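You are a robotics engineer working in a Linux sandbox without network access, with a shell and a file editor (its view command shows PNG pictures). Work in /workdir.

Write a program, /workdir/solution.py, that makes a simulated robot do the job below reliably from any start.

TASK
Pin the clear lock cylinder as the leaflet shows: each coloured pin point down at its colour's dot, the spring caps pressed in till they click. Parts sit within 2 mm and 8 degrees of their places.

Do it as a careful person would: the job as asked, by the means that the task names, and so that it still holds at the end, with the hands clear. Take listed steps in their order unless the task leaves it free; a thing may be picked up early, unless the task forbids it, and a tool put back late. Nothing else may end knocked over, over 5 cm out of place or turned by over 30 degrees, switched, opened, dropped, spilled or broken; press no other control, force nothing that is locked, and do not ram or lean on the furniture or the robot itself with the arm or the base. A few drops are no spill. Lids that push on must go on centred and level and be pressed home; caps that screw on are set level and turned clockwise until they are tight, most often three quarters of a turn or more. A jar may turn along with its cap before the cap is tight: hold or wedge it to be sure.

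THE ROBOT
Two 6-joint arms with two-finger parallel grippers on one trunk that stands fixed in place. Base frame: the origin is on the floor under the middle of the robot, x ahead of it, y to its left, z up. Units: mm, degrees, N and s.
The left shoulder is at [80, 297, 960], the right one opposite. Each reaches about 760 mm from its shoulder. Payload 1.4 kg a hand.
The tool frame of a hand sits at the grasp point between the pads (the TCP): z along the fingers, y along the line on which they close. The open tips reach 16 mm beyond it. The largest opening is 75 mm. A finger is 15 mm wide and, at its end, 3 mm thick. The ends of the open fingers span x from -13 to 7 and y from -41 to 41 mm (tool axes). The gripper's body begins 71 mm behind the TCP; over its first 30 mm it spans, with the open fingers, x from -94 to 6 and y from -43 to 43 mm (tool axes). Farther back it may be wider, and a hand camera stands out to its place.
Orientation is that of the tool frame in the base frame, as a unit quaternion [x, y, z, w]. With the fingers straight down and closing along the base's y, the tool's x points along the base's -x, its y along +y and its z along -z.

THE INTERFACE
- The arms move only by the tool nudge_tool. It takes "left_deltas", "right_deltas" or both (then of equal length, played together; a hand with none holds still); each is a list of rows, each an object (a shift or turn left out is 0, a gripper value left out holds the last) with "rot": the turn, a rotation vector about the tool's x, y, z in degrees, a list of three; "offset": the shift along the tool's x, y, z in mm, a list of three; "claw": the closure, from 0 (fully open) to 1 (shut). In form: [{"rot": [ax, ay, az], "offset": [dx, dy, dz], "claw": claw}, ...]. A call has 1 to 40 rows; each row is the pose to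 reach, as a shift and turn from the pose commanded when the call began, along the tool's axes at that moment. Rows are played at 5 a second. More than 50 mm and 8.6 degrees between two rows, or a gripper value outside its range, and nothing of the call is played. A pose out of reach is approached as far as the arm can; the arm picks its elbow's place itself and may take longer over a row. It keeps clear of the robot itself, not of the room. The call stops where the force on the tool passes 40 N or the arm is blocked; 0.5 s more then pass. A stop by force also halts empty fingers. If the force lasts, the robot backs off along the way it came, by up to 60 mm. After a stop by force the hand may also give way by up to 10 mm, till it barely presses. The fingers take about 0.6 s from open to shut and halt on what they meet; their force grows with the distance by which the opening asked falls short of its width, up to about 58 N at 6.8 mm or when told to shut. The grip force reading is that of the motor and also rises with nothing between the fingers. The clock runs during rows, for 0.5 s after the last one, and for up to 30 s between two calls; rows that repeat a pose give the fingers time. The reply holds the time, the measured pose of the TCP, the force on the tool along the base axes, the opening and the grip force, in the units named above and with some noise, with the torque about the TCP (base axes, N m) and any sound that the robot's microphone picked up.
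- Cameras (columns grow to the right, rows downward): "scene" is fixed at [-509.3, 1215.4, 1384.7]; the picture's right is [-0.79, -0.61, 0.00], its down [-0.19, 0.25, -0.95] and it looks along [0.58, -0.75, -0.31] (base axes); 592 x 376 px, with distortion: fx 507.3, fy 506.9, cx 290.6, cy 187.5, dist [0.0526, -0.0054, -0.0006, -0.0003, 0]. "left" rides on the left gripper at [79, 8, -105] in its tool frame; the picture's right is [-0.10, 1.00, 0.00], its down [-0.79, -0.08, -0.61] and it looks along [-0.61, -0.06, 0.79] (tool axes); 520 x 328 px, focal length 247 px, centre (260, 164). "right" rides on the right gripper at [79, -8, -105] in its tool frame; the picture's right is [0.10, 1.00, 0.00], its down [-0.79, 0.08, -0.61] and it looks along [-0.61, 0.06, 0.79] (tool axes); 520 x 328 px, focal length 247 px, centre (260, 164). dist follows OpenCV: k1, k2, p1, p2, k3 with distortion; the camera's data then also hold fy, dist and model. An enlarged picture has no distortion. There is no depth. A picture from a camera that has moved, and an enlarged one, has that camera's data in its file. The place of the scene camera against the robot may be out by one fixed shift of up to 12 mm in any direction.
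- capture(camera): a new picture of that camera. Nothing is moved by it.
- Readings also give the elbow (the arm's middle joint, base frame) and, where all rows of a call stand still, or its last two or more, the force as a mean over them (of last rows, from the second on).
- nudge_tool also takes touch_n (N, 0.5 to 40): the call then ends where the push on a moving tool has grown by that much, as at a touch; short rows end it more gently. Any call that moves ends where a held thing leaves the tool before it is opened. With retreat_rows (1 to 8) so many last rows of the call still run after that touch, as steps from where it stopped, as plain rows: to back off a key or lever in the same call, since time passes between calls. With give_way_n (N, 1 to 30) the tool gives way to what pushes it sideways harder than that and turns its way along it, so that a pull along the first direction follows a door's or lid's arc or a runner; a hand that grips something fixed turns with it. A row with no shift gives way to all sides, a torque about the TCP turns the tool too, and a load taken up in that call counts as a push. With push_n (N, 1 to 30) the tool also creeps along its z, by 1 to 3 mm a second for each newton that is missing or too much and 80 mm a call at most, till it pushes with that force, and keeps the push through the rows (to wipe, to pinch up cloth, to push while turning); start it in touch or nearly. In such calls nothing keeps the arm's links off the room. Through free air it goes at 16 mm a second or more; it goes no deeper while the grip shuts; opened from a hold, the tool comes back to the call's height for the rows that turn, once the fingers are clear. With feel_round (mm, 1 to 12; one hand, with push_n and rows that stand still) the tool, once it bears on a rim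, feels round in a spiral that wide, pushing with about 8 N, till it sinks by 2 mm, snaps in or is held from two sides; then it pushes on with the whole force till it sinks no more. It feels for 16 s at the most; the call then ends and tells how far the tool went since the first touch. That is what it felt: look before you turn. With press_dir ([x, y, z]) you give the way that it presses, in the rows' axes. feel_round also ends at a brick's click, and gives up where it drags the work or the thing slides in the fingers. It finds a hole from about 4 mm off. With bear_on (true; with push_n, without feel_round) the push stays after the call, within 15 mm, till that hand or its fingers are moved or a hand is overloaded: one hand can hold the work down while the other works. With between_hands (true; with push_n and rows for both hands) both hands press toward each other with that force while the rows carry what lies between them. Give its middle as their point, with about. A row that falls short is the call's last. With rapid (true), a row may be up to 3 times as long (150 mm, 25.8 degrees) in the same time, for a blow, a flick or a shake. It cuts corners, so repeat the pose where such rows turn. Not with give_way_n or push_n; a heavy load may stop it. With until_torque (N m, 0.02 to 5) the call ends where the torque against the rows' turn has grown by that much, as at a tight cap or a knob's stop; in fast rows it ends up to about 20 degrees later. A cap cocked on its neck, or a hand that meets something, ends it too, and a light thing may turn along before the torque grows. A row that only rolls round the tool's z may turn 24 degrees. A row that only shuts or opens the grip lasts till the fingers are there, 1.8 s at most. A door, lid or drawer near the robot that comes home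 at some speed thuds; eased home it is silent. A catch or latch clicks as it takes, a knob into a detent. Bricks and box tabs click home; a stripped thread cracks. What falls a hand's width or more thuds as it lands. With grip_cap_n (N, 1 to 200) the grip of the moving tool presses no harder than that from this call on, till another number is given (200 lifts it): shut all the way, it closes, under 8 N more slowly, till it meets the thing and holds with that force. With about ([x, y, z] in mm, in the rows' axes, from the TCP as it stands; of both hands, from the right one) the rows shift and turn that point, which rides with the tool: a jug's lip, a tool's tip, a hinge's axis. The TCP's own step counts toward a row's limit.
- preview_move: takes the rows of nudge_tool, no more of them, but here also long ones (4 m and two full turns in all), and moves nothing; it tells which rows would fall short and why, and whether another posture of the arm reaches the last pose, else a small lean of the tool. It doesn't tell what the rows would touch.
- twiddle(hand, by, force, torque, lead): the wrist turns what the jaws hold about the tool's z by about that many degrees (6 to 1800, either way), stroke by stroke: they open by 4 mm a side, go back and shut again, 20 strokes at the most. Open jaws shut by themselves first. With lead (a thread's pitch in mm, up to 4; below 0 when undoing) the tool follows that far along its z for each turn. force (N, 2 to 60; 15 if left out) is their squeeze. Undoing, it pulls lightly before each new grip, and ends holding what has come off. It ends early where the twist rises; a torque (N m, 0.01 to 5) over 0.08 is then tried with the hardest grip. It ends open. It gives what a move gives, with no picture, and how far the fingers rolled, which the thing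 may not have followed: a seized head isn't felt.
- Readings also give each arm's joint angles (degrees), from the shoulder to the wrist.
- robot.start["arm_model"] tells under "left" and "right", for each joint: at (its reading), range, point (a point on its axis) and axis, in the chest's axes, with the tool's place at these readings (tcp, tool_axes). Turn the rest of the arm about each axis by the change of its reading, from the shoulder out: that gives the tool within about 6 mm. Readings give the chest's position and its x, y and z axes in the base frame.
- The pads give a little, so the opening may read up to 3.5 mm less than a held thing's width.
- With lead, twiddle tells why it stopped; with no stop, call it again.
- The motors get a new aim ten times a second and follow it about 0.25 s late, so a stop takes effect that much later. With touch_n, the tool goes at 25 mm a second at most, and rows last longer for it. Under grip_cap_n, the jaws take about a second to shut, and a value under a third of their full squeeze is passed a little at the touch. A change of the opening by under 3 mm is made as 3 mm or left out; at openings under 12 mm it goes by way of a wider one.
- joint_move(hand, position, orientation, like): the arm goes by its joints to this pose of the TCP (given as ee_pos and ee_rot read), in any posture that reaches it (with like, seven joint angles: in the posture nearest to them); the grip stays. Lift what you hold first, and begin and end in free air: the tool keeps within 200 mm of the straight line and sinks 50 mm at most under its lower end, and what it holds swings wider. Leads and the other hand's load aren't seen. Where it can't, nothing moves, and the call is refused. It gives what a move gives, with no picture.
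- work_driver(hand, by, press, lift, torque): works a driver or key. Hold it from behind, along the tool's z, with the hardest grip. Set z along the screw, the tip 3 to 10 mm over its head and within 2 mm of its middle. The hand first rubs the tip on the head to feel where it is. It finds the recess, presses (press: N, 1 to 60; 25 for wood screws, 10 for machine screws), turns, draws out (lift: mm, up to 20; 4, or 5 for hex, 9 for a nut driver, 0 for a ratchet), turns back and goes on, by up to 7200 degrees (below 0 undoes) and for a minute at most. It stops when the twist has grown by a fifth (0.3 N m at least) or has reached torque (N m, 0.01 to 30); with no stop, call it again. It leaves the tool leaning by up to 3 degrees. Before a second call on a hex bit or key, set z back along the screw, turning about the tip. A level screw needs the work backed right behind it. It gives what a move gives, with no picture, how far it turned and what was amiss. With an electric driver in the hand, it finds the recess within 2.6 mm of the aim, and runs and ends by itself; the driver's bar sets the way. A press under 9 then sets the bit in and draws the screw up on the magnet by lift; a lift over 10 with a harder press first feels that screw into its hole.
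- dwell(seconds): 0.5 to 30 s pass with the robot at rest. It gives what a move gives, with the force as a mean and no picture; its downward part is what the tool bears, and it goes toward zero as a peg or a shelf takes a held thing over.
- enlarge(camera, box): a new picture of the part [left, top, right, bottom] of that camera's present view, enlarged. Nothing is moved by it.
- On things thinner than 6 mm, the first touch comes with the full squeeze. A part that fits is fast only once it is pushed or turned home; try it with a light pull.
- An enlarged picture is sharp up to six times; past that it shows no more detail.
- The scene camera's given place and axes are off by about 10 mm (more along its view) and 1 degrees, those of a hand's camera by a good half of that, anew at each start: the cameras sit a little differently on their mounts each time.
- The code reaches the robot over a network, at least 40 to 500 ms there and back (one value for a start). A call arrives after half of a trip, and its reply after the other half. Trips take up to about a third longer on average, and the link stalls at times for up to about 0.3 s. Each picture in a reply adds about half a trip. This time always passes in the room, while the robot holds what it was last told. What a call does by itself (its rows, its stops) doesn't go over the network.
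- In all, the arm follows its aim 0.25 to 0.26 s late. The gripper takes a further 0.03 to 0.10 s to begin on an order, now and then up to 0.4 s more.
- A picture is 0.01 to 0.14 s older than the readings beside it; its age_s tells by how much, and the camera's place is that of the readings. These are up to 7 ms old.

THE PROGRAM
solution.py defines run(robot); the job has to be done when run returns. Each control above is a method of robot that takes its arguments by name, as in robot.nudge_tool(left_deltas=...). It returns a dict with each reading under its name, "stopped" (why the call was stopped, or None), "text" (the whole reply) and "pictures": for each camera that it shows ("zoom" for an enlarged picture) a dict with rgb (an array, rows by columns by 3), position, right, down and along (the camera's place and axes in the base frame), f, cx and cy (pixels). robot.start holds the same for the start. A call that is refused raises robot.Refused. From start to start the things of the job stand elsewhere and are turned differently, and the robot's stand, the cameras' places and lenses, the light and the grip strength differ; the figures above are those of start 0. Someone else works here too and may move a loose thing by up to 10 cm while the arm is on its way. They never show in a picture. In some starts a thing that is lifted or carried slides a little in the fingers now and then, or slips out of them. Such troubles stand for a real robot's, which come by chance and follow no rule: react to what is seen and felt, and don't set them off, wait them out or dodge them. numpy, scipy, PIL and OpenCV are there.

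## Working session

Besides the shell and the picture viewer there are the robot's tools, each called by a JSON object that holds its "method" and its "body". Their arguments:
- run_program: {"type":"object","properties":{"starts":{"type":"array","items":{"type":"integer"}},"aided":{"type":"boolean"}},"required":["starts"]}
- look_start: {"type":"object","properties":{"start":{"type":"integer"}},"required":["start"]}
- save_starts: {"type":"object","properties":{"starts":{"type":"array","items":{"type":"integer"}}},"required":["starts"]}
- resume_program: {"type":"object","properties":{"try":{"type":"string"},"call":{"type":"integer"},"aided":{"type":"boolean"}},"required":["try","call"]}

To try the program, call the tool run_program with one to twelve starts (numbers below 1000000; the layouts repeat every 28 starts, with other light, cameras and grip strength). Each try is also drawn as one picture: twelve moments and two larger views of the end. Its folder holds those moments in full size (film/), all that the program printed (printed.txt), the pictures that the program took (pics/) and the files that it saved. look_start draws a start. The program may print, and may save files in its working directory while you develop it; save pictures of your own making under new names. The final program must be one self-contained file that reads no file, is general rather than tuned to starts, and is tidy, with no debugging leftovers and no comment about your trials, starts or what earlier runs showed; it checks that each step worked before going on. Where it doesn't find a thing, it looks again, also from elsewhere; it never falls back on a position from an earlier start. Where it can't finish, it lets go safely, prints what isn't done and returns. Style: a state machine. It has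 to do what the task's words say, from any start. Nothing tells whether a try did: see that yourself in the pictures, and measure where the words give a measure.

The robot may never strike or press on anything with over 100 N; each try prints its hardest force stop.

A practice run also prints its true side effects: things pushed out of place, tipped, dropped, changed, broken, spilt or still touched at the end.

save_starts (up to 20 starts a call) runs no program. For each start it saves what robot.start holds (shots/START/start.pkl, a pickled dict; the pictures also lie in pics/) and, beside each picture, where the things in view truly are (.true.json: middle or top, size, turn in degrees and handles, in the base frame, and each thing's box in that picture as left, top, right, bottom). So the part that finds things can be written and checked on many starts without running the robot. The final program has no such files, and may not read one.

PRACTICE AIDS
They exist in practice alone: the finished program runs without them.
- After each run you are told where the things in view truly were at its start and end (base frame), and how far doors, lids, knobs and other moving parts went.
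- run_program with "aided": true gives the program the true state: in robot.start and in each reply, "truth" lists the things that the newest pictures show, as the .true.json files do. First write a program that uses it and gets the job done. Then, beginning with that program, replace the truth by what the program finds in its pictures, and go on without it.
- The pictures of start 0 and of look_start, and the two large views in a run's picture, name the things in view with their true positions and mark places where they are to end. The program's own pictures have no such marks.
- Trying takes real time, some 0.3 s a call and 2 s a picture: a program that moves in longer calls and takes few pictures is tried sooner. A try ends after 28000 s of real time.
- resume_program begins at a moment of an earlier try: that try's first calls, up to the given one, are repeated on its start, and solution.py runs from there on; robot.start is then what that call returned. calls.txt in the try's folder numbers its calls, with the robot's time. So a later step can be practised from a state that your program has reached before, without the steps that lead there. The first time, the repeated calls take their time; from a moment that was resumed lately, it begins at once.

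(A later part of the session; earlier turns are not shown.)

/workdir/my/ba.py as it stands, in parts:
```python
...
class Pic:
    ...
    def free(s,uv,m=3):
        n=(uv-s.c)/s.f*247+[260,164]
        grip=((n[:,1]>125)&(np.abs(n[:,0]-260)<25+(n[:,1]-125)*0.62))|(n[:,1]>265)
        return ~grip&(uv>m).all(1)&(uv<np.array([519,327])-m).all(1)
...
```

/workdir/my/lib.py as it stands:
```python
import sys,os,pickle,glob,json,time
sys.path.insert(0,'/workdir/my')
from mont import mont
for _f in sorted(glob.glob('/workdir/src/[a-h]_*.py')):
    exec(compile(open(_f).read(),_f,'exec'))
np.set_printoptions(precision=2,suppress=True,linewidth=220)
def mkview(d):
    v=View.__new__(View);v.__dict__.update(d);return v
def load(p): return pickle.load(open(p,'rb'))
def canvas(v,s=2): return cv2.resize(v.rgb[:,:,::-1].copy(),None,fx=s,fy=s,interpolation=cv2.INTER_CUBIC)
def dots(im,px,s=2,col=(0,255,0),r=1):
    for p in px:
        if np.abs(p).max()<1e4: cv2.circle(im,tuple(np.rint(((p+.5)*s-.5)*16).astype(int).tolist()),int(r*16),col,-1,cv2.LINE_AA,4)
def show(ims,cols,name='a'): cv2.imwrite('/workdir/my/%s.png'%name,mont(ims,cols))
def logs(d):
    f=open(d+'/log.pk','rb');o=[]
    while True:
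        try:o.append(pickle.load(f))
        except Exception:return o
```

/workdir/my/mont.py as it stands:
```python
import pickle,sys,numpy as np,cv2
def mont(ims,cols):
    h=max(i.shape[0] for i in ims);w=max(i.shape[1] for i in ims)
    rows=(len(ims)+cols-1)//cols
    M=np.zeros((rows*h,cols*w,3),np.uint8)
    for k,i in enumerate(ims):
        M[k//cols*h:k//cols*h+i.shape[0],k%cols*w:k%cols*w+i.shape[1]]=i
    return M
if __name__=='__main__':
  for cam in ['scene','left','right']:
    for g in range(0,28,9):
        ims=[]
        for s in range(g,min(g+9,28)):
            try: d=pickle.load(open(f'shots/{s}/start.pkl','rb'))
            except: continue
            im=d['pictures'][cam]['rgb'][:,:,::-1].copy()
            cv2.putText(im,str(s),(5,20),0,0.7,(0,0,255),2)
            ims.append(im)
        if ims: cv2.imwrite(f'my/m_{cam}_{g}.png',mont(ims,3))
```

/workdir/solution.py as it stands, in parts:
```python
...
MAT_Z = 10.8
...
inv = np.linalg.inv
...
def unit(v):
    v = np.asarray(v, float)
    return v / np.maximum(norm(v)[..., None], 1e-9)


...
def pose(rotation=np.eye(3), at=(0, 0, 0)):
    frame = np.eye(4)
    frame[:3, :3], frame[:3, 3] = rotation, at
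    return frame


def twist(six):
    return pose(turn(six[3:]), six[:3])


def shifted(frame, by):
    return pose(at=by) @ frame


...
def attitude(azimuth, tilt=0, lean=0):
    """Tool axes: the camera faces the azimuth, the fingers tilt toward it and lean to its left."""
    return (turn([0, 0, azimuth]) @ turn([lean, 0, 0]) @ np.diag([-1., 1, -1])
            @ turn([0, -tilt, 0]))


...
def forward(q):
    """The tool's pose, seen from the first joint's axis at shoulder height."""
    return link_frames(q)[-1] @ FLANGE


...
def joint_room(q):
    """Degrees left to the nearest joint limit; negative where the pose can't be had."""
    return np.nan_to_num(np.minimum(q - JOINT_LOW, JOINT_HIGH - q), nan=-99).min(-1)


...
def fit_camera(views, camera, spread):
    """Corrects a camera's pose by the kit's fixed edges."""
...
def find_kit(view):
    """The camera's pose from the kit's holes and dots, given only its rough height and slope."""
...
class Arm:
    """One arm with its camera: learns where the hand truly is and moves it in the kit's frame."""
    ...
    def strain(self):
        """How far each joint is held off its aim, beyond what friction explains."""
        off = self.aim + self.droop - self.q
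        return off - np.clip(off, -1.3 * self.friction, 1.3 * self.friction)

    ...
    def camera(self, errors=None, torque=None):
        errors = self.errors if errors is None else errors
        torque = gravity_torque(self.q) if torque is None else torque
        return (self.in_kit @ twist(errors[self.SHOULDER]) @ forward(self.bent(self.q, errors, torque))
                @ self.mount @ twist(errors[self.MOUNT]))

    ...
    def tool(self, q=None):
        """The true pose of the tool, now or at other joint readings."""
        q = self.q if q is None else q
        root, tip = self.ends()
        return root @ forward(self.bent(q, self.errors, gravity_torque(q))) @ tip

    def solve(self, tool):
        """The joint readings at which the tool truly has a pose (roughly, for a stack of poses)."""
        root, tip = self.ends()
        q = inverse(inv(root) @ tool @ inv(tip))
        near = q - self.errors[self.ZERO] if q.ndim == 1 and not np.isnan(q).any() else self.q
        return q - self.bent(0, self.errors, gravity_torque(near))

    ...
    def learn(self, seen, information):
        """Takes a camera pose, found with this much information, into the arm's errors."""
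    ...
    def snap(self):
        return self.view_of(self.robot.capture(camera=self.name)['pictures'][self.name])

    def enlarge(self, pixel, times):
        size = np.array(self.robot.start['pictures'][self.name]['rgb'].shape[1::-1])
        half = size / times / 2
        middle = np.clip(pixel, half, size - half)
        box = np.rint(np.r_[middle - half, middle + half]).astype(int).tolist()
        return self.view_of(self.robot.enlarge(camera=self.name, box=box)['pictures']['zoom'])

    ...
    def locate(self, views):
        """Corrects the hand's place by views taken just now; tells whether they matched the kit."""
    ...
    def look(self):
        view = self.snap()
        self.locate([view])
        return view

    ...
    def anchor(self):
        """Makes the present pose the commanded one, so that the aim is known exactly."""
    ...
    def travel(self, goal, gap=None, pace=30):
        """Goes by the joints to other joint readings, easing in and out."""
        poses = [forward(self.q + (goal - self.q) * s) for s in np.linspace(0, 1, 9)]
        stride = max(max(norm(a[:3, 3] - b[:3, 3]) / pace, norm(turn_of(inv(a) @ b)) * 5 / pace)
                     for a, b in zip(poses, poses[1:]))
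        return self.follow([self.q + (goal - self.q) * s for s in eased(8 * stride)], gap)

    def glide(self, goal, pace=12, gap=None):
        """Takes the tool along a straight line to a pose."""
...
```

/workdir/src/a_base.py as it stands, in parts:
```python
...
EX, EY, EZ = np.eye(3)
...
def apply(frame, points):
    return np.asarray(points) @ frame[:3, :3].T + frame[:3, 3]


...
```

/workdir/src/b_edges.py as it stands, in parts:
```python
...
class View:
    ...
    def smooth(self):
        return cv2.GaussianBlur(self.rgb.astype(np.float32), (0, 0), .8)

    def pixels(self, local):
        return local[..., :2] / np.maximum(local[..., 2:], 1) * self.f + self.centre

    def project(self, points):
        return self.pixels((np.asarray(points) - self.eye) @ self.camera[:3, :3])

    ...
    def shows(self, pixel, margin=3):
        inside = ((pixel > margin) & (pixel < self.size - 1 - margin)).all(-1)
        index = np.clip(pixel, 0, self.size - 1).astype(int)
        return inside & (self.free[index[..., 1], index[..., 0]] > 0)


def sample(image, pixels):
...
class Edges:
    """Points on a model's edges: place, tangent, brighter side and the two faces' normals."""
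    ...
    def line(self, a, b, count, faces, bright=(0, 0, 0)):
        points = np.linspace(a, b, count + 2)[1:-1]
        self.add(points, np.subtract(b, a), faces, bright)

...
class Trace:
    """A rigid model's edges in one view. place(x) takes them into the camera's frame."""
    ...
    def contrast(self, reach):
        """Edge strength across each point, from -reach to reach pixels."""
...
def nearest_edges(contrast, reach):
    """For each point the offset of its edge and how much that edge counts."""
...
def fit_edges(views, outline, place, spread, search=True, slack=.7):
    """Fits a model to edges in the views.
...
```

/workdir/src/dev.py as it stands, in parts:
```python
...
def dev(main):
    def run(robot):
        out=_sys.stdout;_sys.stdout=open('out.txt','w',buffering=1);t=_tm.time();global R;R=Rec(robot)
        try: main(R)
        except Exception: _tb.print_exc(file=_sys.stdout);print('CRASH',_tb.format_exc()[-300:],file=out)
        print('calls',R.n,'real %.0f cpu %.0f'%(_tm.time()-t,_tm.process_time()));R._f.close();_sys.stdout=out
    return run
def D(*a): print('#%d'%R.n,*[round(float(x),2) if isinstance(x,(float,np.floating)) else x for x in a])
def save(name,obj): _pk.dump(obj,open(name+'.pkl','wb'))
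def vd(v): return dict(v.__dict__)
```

```bash
cd /workdir && mkdir -p ex && cat > my/b.sh <<'EOF'
#!/bin/bash
# b.sh ex/file.py ... : builds a development solution.py
cd /workdir
( for f in src/[a-h]_*.py src/dev.py "$@"; do cat $f; echo; echo; done ) > solution.py && python3 -m py_compile solution.py
EOF
chmod +x my/b.sh
cat > ex/cal.py <<'EOF'
PARK=lambda a:np.array([45*a.side,0,100,70,0,0.])
def calib(robot,N=12):
    arms=[Arm(robot,'left'),Arm(robot,'right')]
    for a in arms: a.anchor();a.travel(PARK(a),0)
    F=[];V=[];TR={}
    for a in arms:
        for az in (-25,-40,-10):
            a.travel(np.array([az*a.side-(10 if a.side<0 else 0)*a.side,22,88,76,0,0.]))
            v=a.snap();v.camera=shifted(a.shoulder@forward(a.q)@a.mount,(0,0,-740))
            c=find_kit(v);D('kit',c is not None)
            if c is not None: break
        a.in_kit=shifted(a.shoulder,c[:3,3]-v.camera[:3,3]-(0,0,740))
        x,I,sh=fit_camera([v],c,np.diag([1,1,1,.2,.2,.2])**2);a.learn(c@twist(x),I);D(sh,a.in_kit[:3,3])
        rng=np.random.default_rng(0);n=0
        while n<N:
            aim=np.array([rng.uniform(-120,0),rng.uniform(100,260) if a.side>0 else rng.uniform(-120,60),11])
            Rr=attitude(rng.uniform(-100,100),rng.uniform(-25,25),rng.normal()*12);d=Rr@[-0.45,0,0.89];c=Rr@[79,0,-105]
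            q=a.solve(pose(Rr,aim+d*(rng.uniform(175,210)+c[2]-11)/d[2]-c))
            if joint_room(q)<2 or q[2]>135 or abs(q[4])>40 or np.abs(q-a.q).max()>25+10*n: continue
            g=[0,75,30][n%3];n+=1;a.travel(q,g);b=a.tool();v=a.look();D(a.name,'match',a.match,'corr',(inv(b)@a.tool())[:3,3]);V.append(vd(v))
            for t in robot.truth or []: TR[t['name'],tuple(t['centre'])]=t
            if n<=6: z=a.enlarge((260,185),2.2);F.append((a.name,a.gap,a.mount,vd(z)))
        D(a.errors.reshape(-1,6),np.sqrt(np.diag(a.spread))[6:12])
        a.travel(PARK(a))
    save('F',F);save('V',V);save('E',[(a.errors,a.spread) for a in arms])
    return arms,list(TR.values())
def kit_truth(T):
    k=[t for t in T if 'giant' in t['name']][0]
    o=np.array([k['centre'][0]-82,k['centre'][1]+181,740])
    return o,[dict(t,at=np.array(t['centre'])-o) for t in T]
def go(a,T,gap=None,z=200):
    h=a.tool()
    if h[2,3]<z-25:
        up=shifted(h,(0,0,z-h[2,3]))
        while joint_room(a.solve(up))<0: up=shifted(up,10*unit(a.in_kit[:3,3]-up[:3,3]))
        a.glide(up,25)
    up=shifted(T,(0,0,max(0,z-T[2,3])))
    for i in range(20):
        if joint_room(a.solve(up))>0: break
        up=shifted(up,10*unit(a.in_kit[:3,3]-up[:3,3]))
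    a.travel(a.solve(up),gap)
    if T[2,3]<z: a.glide(T,20)
EOF
cat > ex/e1.py <<'EOF'
@dev
def run(robot):
    print(robot.truth if not isinstance(robot.truth,list) else robot.truth[:1])
    arms,T=calib(robot,14)
    a=arms[1];O=[]
    for tilt in (0,25,50,-15):
        best=None
        for p in ((-65,-60),(-60,-100),(-90,-115)):
            G=pose(attitude(35,tilt),(*p,MAT_Z+30))
            if joint_room(a.solve(G))>1: best=G;break
        if best is None: continue
        go(a,G,0);a.look()
        for dz in (24,32):
            a.glide(shifted(G,(0,0,-dz)),3);v=a.snap();z=a.enlarge((260,90),1.8);ok=a.locate([v,z])
            D('touch',tilt,dz,ok,a.match,a.tool()[:3,3],a.strain(),a.reply['right_ft_force']);O.append((tilt,dz,a.camera()))
        a.glide(G)
    save('O',O)
EOF
my/b.sh ex/cal.py ex/e1.py
```

```text
(no output)
```

{"method": "run_program", "body": {"starts": [12,14,17,21], "aided": true}}

```text
start 12: the program ran to its end; ended at 145 s after 91 calls; force stops 0; side effects: cyl housing is still touched; picture: runs/011_start12/film.png
truly, at the start (base frame, mm): cylinder core middle [425.0, -316.0, 773.0], turned 89.0 degrees; giant key middle [532.0, -181.0, 780.0], turned -90.0 degrees; green key pin middle [293.0, 167.0, 763.0], turned -12.0 degrees; driver pin middle [437.0, 311.0, 761.0], turned 60.0 degrees; purple key pin middle [390.0, 185.0, 768.0], turned -90.0 degrees; driver pin middle [507.0, 248.0, 761.0], turned 123.0 degrees; orange key pin middle [403.0, 363.0, 754.0], turned -76.0 degrees; driver pin middle [494.0, 170.0, 761.0], turned -42.0 degrees; red key pin middle [333.0, 371.0, 750.0], turned -26.0 degrees; driver pin middle [557.0, 272.0, 761.0], turned -125.0 degrees; yellow key pin middle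 [361.0, 233.0, 762.0], turned -165.0 degrees; driver pin middle [581.0, 202.0, 761.0], turned 20.0 degrees; blue key pin middle [413.0, 256.0, 766.0], turned -113.0 degrees; driver pin middle [533.0, 185.0, 761.0], turned -90.0 degrees; spring cap middle [360.0, 152.0, 758.0], turned 24.0 degrees; spring cap middle [328.0, 76.0, 771.0], turned -90.0 degrees
truly, at the end (base frame, mm): cylinder core middle [425.0, -316.0, 773.0], turned 89.0 degrees; giant key middle [532.0, -181.0, 780.0], turned -90.0 degrees; green key pin middle [293.0, 167.0, 763.0], turned -12.0 degrees; driver pin middle [437.0, 311.0, 761.0], turned 60.0 degrees; purple key pin middle [390.0, 185.0, 768.0], turned -90.0 degrees; driver pin middle [507.0, 248.0, 761.0], turned 123.0 degrees; orange key pin middle [403.0, 363.0, 754.0], turned -76.0 degrees; driver pin middle [494.0, 170.0, 761.0], turned -42.0 degrees; red key pin middle [333.0, 371.0, 750.0], turned -26.0 degrees; driver pin middle [557.0, 272.0, 761.0], turned -125.0 degrees; yellow key pin middle [361.0, 233.0, 762.0], turned -165.0 degrees; driver pin middle [581.0, 202.0, 761.0], turned 20.0 degrees; blue key pin middle [413.0, 256.0, 766.0], turned -113.0 degrees; driver pin middle [533.0, 185.0, 761.0], turned -90.0 degrees; spring cap middle [360.0, 152.0, 758.0], turned 24.0 degrees; spring cap middle [328.0, 76.0, 771.0], turned -90.0 degrees
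CRASH r,name)(**k)
           ~~~~~~~~~~~~~~~~~~^^^^^
    return self._answer()
           ~~~~~~~~~~~~^^
Refused: row 1 steps farther than a row can; nothing moved

start 14: the program ran to its end; ended at 142 s after 85 calls; force stops 0; side effects: cyl housing is still touched; picture: runs/011_start14/film.png
truly, at the start (base frame, mm): cylinder core middle [481.0, -268.0, 775.0], turned -91.0 degrees; giant key middle [532.0, -181.0, 780.0], turned -90.0 degrees; green key pin middle [332.0, 185.0, 763.0], turned -90.0 degrees; driver pin middle [425.0, 346.0, 750.0], turned -12.0 degrees; purple key pin middle [390.0, 185.0, 768.0], turned -90.0 degrees; driver pin middle [430.0, 249.0, 761.0], turned -156.0 degrees; orange key pin middle [376.0, 339.0, 765.0], turned 163.0 degrees; driver pin middle [418.0, 200.0, 761.0], turned 145.0 degrees; red key pin middle [341.0, 363.0, 750.0], turned 73.0 degrees; driver pin middle [554.0, 330.0, 761.0], turned 127.0 degrees; yellow key pin middle [342.0, 217.0, 762.0], turned 10.0 degrees; driver pin middle [533.0, 240.0, 761.0], turned -90.0 degrees; blue key pin middle [390.0, 240.0, 766.0], turned -90.0 degrees; driver pin middle [577.0, 195.0, 761.0], turned -44.0 degrees; spring cap middle [328.0, 118.0, 771.0], turned -90.0 degrees; spring cap middle [328.0, 76.0, 771.0], turned -90.0 degrees
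truly, at the end (base frame, mm): cylinder core middle [481.0, -268.0, 775.0], turned -91.0 degrees; giant key middle [532.0, -181.0, 780.0], turned -90.0 degrees; green key pin middle [332.0, 185.0, 763.0], turned -90.0 degrees; driver pin middle [425.0, 346.0, 750.0], turned -12.0 degrees; purple key pin middle [390.0, 185.0, 768.0], turned -90.0 degrees; driver pin middle [430.0, 249.0, 761.0], turned -156.0 degrees; orange key pin middle [376.0, 339.0, 765.0], turned 163.0 degrees; driver pin middle [418.0, 200.0, 761.0], turned 145.0 degrees; red key pin middle [341.0, 363.0, 750.0], turned 73.0 degrees; driver pin middle [554.0, 330.0, 761.0], turned 127.0 degrees; yellow key pin middle [342.0, 217.0, 762.0], turned 10.0 degrees; driver pin middle [533.0, 240.0, 761.0], turned -90.0 degrees; blue key pin middle [390.0, 240.0, 766.0], turned -90.0 degrees; driver pin middle [577.0, 195.0, 761.0], turned -44.0 degrees; spring cap middle [328.0, 118.0, 771.0], turned -90.0 degrees; spring cap middle [328.0, 76.0, 771.0], turned -90.0 degrees
CRASH r,name)(**k)
           ~~~~~~~~~~~~~~~~~~^^^^^
    return self._answer()
           ~~~~~~~~~~~~^^
Refused: row 1 steps farther than a row can; nothing moved

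start 17: the program ran to its end; ended at 151 s after 95 calls; force stops 0; side effects: cyl housing is still touched; picture: runs/011_start17/film.png
truly, at the start (base frame, mm): cylinder core middle [488.0, -244.0, 777.0], turned 58.0 degrees; giant key middle [582.0, -181.0, 780.0], turned -90.0 degrees; green key pin middle [392.0, 148.0, 763.0], turned 75.0 degrees; driver pin middle [521.0, 370.0, 750.0], turned -91.0 degrees; purple key pin middle [440.0, 185.0, 768.0], turned -90.0 degrees; driver pin middle [492.0, 230.0, 761.0], turned 167.0 degrees; orange key pin middle [459.0, 362.0, 754.0], turned -45.0 degrees; driver pin middle [488.0, 163.0, 761.0], turned -102.0 degrees; red key pin middle [389.0, 352.0, 750.0], turned 46.0 degrees; driver pin middle [562.0, 267.0, 761.0], turned 153.0 degrees; yellow key pin middle [348.0, 202.0, 762.0], turned -55.0 degrees; driver pin middle [625.0, 232.0, 761.0], turned -117.0 degrees; blue key pin middle [440.0, 240.0, 766.0], turned -90.0 degrees; driver pin middle [564.0, 152.0, 761.0], turned 44.0 degrees; spring cap middle [378.0, 118.0, 771.0], turned -90.0 degrees; spring cap middle [378.0, 76.0, 771.0], turned -90.0 degrees
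truly, at the end (base frame, mm): cylinder core middle [488.0, -244.0, 777.0], turned 58.0 degrees; giant key middle [582.0, -181.0, 780.0], turned -90.0 degrees; green key pin middle [392.0, 148.0, 763.0], turned 75.0 degrees; driver pin middle [521.0, 370.0, 750.0], turned -91.0 degrees; purple key pin middle [440.0, 185.0, 768.0], turned -90.0 degrees; driver pin middle [492.0, 230.0, 761.0], turned 167.0 degrees; orange key pin middle [459.0, 362.0, 754.0], turned -45.0 degrees; driver pin middle [488.0, 163.0, 761.0], turned -102.0 degrees; red key pin middle [389.0, 352.0, 750.0], turned 46.0 degrees; driver pin middle [562.0, 267.0, 761.0], turned 153.0 degrees; yellow key pin middle [348.0, 202.0, 762.0], turned -55.0 degrees; driver pin middle [625.0, 232.0, 761.0], turned -117.0 degrees; blue key pin middle [440.0, 240.0, 766.0], turned -90.0 degrees; driver pin middle [564.0, 152.0, 761.0], turned 44.0 degrees; spring cap middle [378.0, 118.0, 771.0], turned -90.0 degrees; spring cap middle [378.0, 76.0, 771.0], turned -90.0 degrees
CRASH r,name)(**k)
           ~~~~~~~~~~~~~~~~~~^^^^^
    return self._answer()
           ~~~~~~~~~~~~^^
Refused: row 1 steps farther than a row can; nothing moved

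start 21: the program ran to its end; ended at 167 s after 95 calls; force stops 0; side effects: cyl housing is still touched; picture: runs/011_start21/film.png
truly, at the start (base frame, mm): cylinder core middle [395.0, -204.0, 780.0], turned -90.0 degrees; giant key middle [582.0, -181.0, 780.0], turned -90.0 degrees; green key pin middle [382.0, 185.0, 763.0], turned -90.0 degrees; driver pin middle [553.0, 333.0, 761.0], turned 35.0 degrees; purple key pin middle [440.0, 185.0, 768.0], turned -90.0 degrees; driver pin middle [525.0, 240.0, 761.0], turned -90.0 degrees; orange key pin middle [483.0, 261.0, 765.0], turned 169.0 degrees; driver pin middle [521.0, 145.0, 761.0], turned 97.0 degrees; red key pin middle [378.0, 371.0, 750.0], turned -178.0 degrees; driver pin middle [590.0, 272.0, 761.0], turned -139.0 degrees; yellow key pin middle [388.0, 218.0, 762.0], turned -5.0 degrees; driver pin middle [621.0, 242.0, 761.0], turned -115.0 degrees; blue key pin middle [433.0, 221.0, 766.0], turned -137.0 degrees; driver pin middle [622.0, 201.0, 761.0], turned -10.0 degrees; spring cap middle [378.0, 118.0, 771.0], turned -90.0 degrees; spring cap middle [297.0, 56.0, 747.0], turned -142.0 degrees
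truly, at the end (base frame, mm): cylinder core middle [395.0, -204.0, 780.0], turned -90.0 degrees; giant key middle [582.0, -181.0, 780.0], turned -90.0 degrees; green key pin middle [382.0, 185.0, 763.0], turned -90.0 degrees; driver pin middle [553.0, 333.0, 761.0], turned 35.0 degrees; purple key pin middle [440.0, 185.0, 768.0], turned -90.0 degrees; driver pin middle [525.0, 240.0, 761.0], turned -90.0 degrees; orange key pin middle [483.0, 261.0, 765.0], turned 169.0 degrees; driver pin middle [521.0, 145.0, 761.0], turned 97.0 degrees; red key pin middle [378.0, 371.0, 750.0], turned -178.0 degrees; driver pin middle [590.0, 272.0, 761.0], turned -139.0 degrees; yellow key pin middle [388.0, 218.0, 762.0], turned -5.0 degrees; driver pin middle [621.0, 242.0, 761.0], turned -115.0 degrees; blue key pin middle [433.0, 221.0, 766.0], turned -137.0 degrees; driver pin middle [622.0, 201.0, 761.0], turned -10.0 degrees; spring cap middle [378.0, 118.0, 771.0], turned -90.0 degrees; spring cap middle [297.0, 56.0, 747.0], turned -142.0 degrees
CRASH r,name)(**k)
           ~~~~~~~~~~~~~~~~~~^^^^^
    return self._answer()
           ~~~~~~~~~~~~^^
Refused: row 1 steps farther than a row can; nothing moved
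```

```bash
cd /workdir && for s in 12 14 17 21; do grep -E "touch|STOP|REFUSED|kit" runs/011_start$s/out.txt | cut -c1-230; grep -A0 "]] \[" runs/011_start$s/out.txt | cut -c40-; done; head -1 runs/011_start12/out.txt; grep match runs/011_start12/out.txt | awk '{printf "%s ",$4}'
```

```text
#6 kit True
#43 kit True
#82 STOP stopped in row 27 (right hand): the arm was blocked (hand on something outside); the commanded pose is now the measured one []
#85 touch 0 24 True 0.84 [-67.55 -61.19  87.41] [0. 0. 0. 0. 0. 0.] [1.7, 1.2, 0.3]
#86 STOP stopped in row 30 (right hand): the arm was blocked (hand on something outside); the commanded pose is now the measured one []
#89 touch 0 32 True 0.82 [-71.6  -64.01  87.45] [0. 0. 0. 0. 0. 0.] [-2.3, -1.6, 0.0]
#91 REFUSED nudge_tool row 1 steps farther than a row can; nothing moved
 [1.87 0.56 0.66 0.06 0.54 0.69]

0.02]] [1.89 0.53 0.7  0.07 0.53 0.68]
#6 kit True
#43 kit True
#84 touch 0 24 True 0.73 [-65.01 -61.78  82.55] [ 0.21  7.34  2.28 -8.75  0.    0.12] [-6.9, -7.1, 28.0]
#85 REFUSED nudge_tool row 1 steps farther than a row can; nothing moved
 [1.89 0.53 0.62 0.06 0.54 0.69]

 [1.9  0.51 0.67 0.07 0.53 0.68]
#6 kit True
#43 kit False
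#45 kit False
#47 kit True
#86 STOP stopped in row 30 (right hand): the arm was blocked (hand on something outside); the commanded pose is now the measured one []
#89 touch 0 24 True 0.78 [-75.77 -66.45  98.14] [0. 0. 0. 0. 0. 0.] [2.6, 2.5, -0.3]
#90 STOP stopped in row 34 (right hand): the arm was blocked (hand on something outside); the commanded pose is now the measured one []
#93 touch 0 32 True 0.75 [-80.37 -69.31  98.65] [0. 0. 0. 0. 0. 0.] [-1.0, -0.4, 0.6]
#95 REFUSED nudge_tool row 1 steps farther than a row can; nothing moved
 [1.77 0.65 0.73 0.06 0.53 0.68]

 [1.93 0.58 0.75 0.07 0.53 0.68]
#6 kit True
#43 kit False
#45 kit False
#47 kit True
#86 STOP stopped in row 28 (right hand): the arm was blocked (hand on something outside); the commanded pose is now the measured one []
#89 touch 0 24 True 0.74 [-72.03 -66.06  92.12] [0. 0. 0. 0. 0. 0.] [-3.9, -2.5, 0.0]
#90 STOP stopped in row 31 (right hand): the arm was blocked (hand on something outside); the commanded pose is now the measured one []
#93 touch 0 32 True 0.74 [-72.85 -66.51  90.39] [0. 0. 0. 0. 0. 0.] [3.1, 1.2, 0.0]
#95 REFUSED nudge_tool row 1 steps farther than a row can; nothing moved
 [1.93 0.68 0.76 0.06 0.53 0.67]

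 [1.95 0.56 0.76 0.08 0.54 0.68]
[{'name': 'cylinder core', 'centre': [425.0, -316.0, 773.0], 'size': [146.0, 56.0, 56.0], 'yaw': 89.0, 'tilt': 8, 'foot_top_z': [736.0, 811.0]}]
0.6 0.63 0.74 0.76 0.68 0.72 0.69 0.78 0.8 0.63 0.75 0.83 0.67 0.67 0.8 0.87 0.83 0.87 0.88 0.84 0.92 0.86 0.7 0.84 0.82 0.84 0.8 0.88 
```

```bash
cd /workdir && cat > my/ff.py <<'EOF'
exec(open('/workdir/my/lib.py').read())
from scipy.optimize import least_squares
C=[]
for s in (12,14,17,21):
    F=load(f'runs/011_start{s}/F.pkl');E=load(f'runs/011_start{s}/E.pkl')
    for h,hand in enumerate(('left','right')):
        L=[f for f in F if f[0]==hand];vs=[]
        for f in L:
            v=mkview(f[3]);v.free[:]=1;v.gap=f[1];v.im=v.smooth();vs.append(v)
        C.append((L[0][2],E[h][0][6:12],E[h][1][6:12,6:12],vs));print(L[0][2][:3,3],L[0][2][:3,2],E[h][0][6:12])
DZ=np.array([1.5,6,12,18,24,30,38,46,54.])
def model(th,gap):
    X0,Z0=th[:2];t=th[2:11];b=th[11:15];e=Edges()
    for s in (-1,1):
        P=[(X0,s*(gap/2+t[k]),Z0-DZ[k]) for k in range(9)]
        for k in range(8): e.line(P[k],P[k+1],5,[EX],s*EY)
        e.line((X0,s*(gap/2+(0 if gap<3 else .4)),Z0),(X0,s*(gap/2+1.2),Z0),6,[EX],EZ)
        if gap>50:
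            P=[(b[k],s*gap/2,Z0-z) for k,z in enumerate((0,10,20,30))]
            for k in range(3): e.line(P[k],P[k+1],6,[EX],-s*EY)
            e.line(P[0],(X0,s*gap/2,Z0),4,[EX],-s*EY)
    return e.rows[:,:3]
th=np.r_[7.3,11.5,1.8,2.5,3.2,4,5,6.3,9.5,13.5,17,-2,-10,-18,-26];X=[c[1].copy() for c in C]
for i,c in enumerate(C):
    x,I,sh=fit_edges(c[3],lambda e,x,v:model(th,v.gap),lambda x,v:inv(c[0]@twist(X[i]+x)),np.diag([3,2,2,.4,.4,.4])**2);X[i]+=x
for it,reach in enumerate((6,5,4,3,2,2)):
    obs=[]
    for i,c in enumerate(C):
        for v in c[3]:
            rows=model(th,v.gap);pl=lambda x:inv(c[0]@twist(x));seen=v.shows(v.pixels(apply(pl(X[i]),rows[:,0])))
            t=Trace(v,v.im,rows,pl,X[i]);m,w=nearest_edges(t.contrast(reach),reach);obs.append((i,v,seen,t.at+t.across*m[:,None],t.across,w))
    def res(p):
        th=p[:15];X=p[15:].reshape(-1,6);M={};r=[]
        for i,v,seen,at,ac,w in obs:
            if v.gap not in M: M[v.gap]=model(th,v.gap)[:,0]
            e=((v.pixels(apply(inv(C[i][0]@twist(X[i])),M[v.gap][seen]))-at)*ac).sum(1)*np.sqrt(w)
            r.append(e/np.sqrt(1+np.abs(e)/.5))
        for i,c in enumerate(C): r.append(np.linalg.cholesky(inv(c[2])).T@(X[i]-c[1]))
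        return np.concatenate(r)
    r=least_squares(res,np.r_[th,np.ravel(X)],max_nfev=4);th=r.x[:15];X=list(r.x[15:].reshape(-1,6));print(th,np.std(r.fun))
for x,c in zip(X,C): print(x,x-c[1])
ims=[]
for i in (0,3):
  for v in C[i][3][3:5]:
    im=canvas(v,1.5);im=(255*(im/255.)**.6).astype(np.uint8);dots(im,v.pixels(apply(inv(C[i][0]@twist(X[i])),model(th,v.gap)[:,0])),1.5);ims.append(im)
show(ims,2)
EOF
time python3 my/ff.py
```

```text
[  79.12    6.92 -105.24] [-0.61 -0.06  0.79] [-1.59  0.07  2.12 -0.41 -0.49  0.47]
[  80.16   -7.35 -105.06] [-0.61  0.06  0.79] [ 5.9   1.59  0.71  0.12 -0.14 -0.41]
[  78.44    7.95 -105.07] [-0.61 -0.06  0.79] [ 1.98 -0.86  1.25 -0.46  0.22  0.16]
[  79.62   -8.77 -105.14] [-0.61  0.06  0.79] [ 4.65 -1.78  3.58  0.06  0.29 -0.46]
[  79.77    6.98 -104.74] [-0.61 -0.06  0.79] [ 0.15  0.94 11.07 -0.51  0.22  0.2 ]
[  79.75   -6.54 -104.84] [-0.61  0.06  0.79] [ 0.1   3.22 -9.23  0.28  0.06 -0.17]
[  78.58    7.56 -104.88] [-0.61 -0.06  0.79] [-6.44 -5.72 -3.23 -0.28  0.16  0.28]
[  80.17   -8.56 -104.83] [-0.61  0.06  0.79] [-2.22 -1.67 -3.21 -0.6   0.19  0.33]
[  8.4   15.23   1.     1.91   2.96   4.04   5.13   6.21   9.4   13.03  16.46  -2.26 -12.97 -20.92 -26.95] 0.5516624693025716
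[  8.46  14.94   0.42   1.86   2.98   4.06   5.15   6.23   9.49  13.    16.41  -3.61 -13.74 -20.84 -27.  ] 0.5142666279904282
[  8.47  14.73   0.15   1.95   2.99   4.1    5.18   6.27   9.59  13.04  16.43  -4.03 -13.9  -21.   -27.14] 0.48973426520995833
[  8.45  14.66   0.08   2.     2.99   4.12   5.19   6.29   9.64  13.06  16.45  -4.1  -13.97 -21.   -27.26] 0.46343738613371604
[  8.4   14.55   0.19   2.01   3.     4.13   5.19   6.32   9.65  13.05  16.4   -4.2  -13.99 -21.08 -27.34] 0.3332519735267346
[  8.39  14.44   0.31   2.02   3.02   4.15   5.21   6.35   9.7   13.08  16.44  -4.33 -14.07 -21.17 -27.41] 0.3188325806102249
[-1.99  0.64  2.46 -0.42 -0.48  0.43] [-0.4   0.57  0.34 -0.01  0.01 -0.04]
[ 6.75  1.31  0.93  0.15 -0.22 -0.29] [ 0.85 -0.29  0.22  0.03 -0.09  0.12]
[ 0.79 -0.79  0.95 -0.44  0.57 -0.25] [-1.19  0.07 -0.3   0.02  0.35 -0.42]
[ 6.67 -1.87  3.49  0.06 -0.27  0.22] [ 2.01 -0.08 -0.09  0.   -0.56  0.69]
[-0.11  0.16 11.31 -0.48  0.24  0.24] [-0.26 -0.78  0.24  0.03  0.02  0.04]
[ 1.32  3.82 -9.53  0.26 -0.15  0.04] [ 1.22  0.6  -0.3  -0.02 -0.21  0.21]
[-6.84 -6.19 -1.89 -0.27  0.26  0.09] [-0.4  -0.47  1.33  0.01  0.1  -0.19]
[-2.18 -1.35 -2.81 -0.57  0.33  0.02] [ 0.05  0.32  0.4   0.03  0.15 -0.31]
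real	0m24.506s
user	0m27.122s
sys	0m0.160s
```

View /workdir/my/a.png

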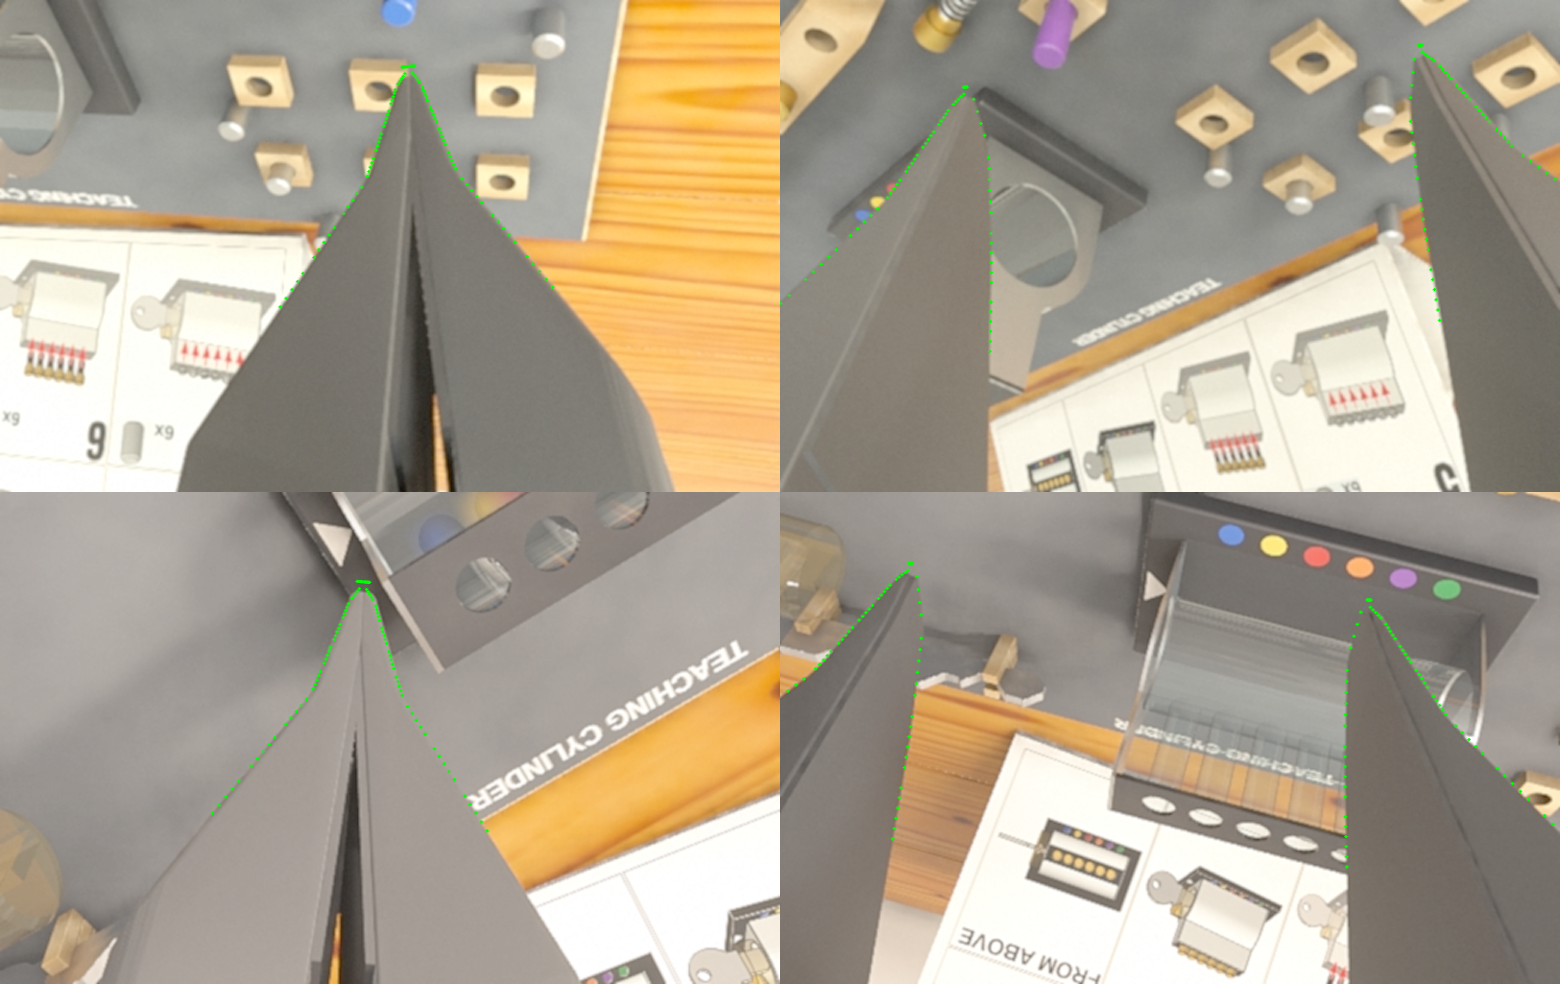

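```bash
cd /workdir && cat > my/t.py <<'EOF'
exec(open('/workdir/my/lib.py').read())
sift=cv2.SIFT_create()
ims=[]
for s in (12,21):
    V=[mkview(d) for d in load(f'runs/011_start{s}/V.pkl')]
    # plane sweep
    best=[]
    G=[cv2.GaussianBlur(v.rgb.astype(np.float32).mean(2),(0,0),1.2) for v in V];G=[g-cv2.GaussianBlur(g,(0,0),6) for g in G]
    def grid(x0,a,st,ys=(-120,120),ss=(30,180)):
        S,Y=np.meshgrid(np.arange(ss[1],ss[0],-st),np.arange(ys[1],ys[0],-st),indexing='ij')
        return np.stack([x0+S*np.cos(np.radians(a)),Y,S*np.sin(np.radians(a))],-1)
    for x0 in range(140,200,2):
        for a in range(40,86,2):
            P=grid(x0,a,4);su=0;sq=0
            for v,g in zip(V,G):
                px=v.project(P);w=sample(g,px)*v.shows(px);w=np.clip(w,-20,20);su=su+w;sq=sq+w*w
            best.append(((su*su-sq).sum()/sq.sum(),x0,a))
    best.sort(reverse=True);print(best[:3]);_,x0,a=best[0]
    P=grid(x0,a,.7,(-250,250),(-30,300));A=[]
    for v in V:
        px=v.project(P);c=sample(v.rgb.astype(np.float32),px);c[~v.shows(px)]=np.nan;A.append(c)
    im=np.nan_to_num(np.nanmedian(A,0)).astype(np.uint8)[:,:,::-1].copy()
    for y in range(-200,201,50): cv2.putText(im,str(y),(int((250-y)/.7),12),0,.4,(255,0,0));cv2.line(im,(int((250-y)/.7),0),(int((250-y)/.7),500),(255,0,0))
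    for y in range(0,300,50): cv2.putText(im,str(y),(0,int((300-y)/.7)),0,.4,(255,0,0));cv2.line(im,(0,int((300-y)/.7)),(800,int((300-y)/.7)),(255,0,0))
    ims.append(im)
show(ims,2)
EOF
python3 my/t.py 2>&1 | grep -v Warn
```

```text
  im=np.nan_to_num(np.nanmedian(A,0)).astype(np.uint8)[:,:,::-1].copy()
[(np.float32(6.0077972), 162, 56), (np.float32(5.9974446), 164, 58), (np.float32(5.972125), 160, 56)]
[(np.float32(4.6300015), 160, 44), (np.float32(4.624192), 168, 46), (np.float32(4.620339), 162, 44)]
```

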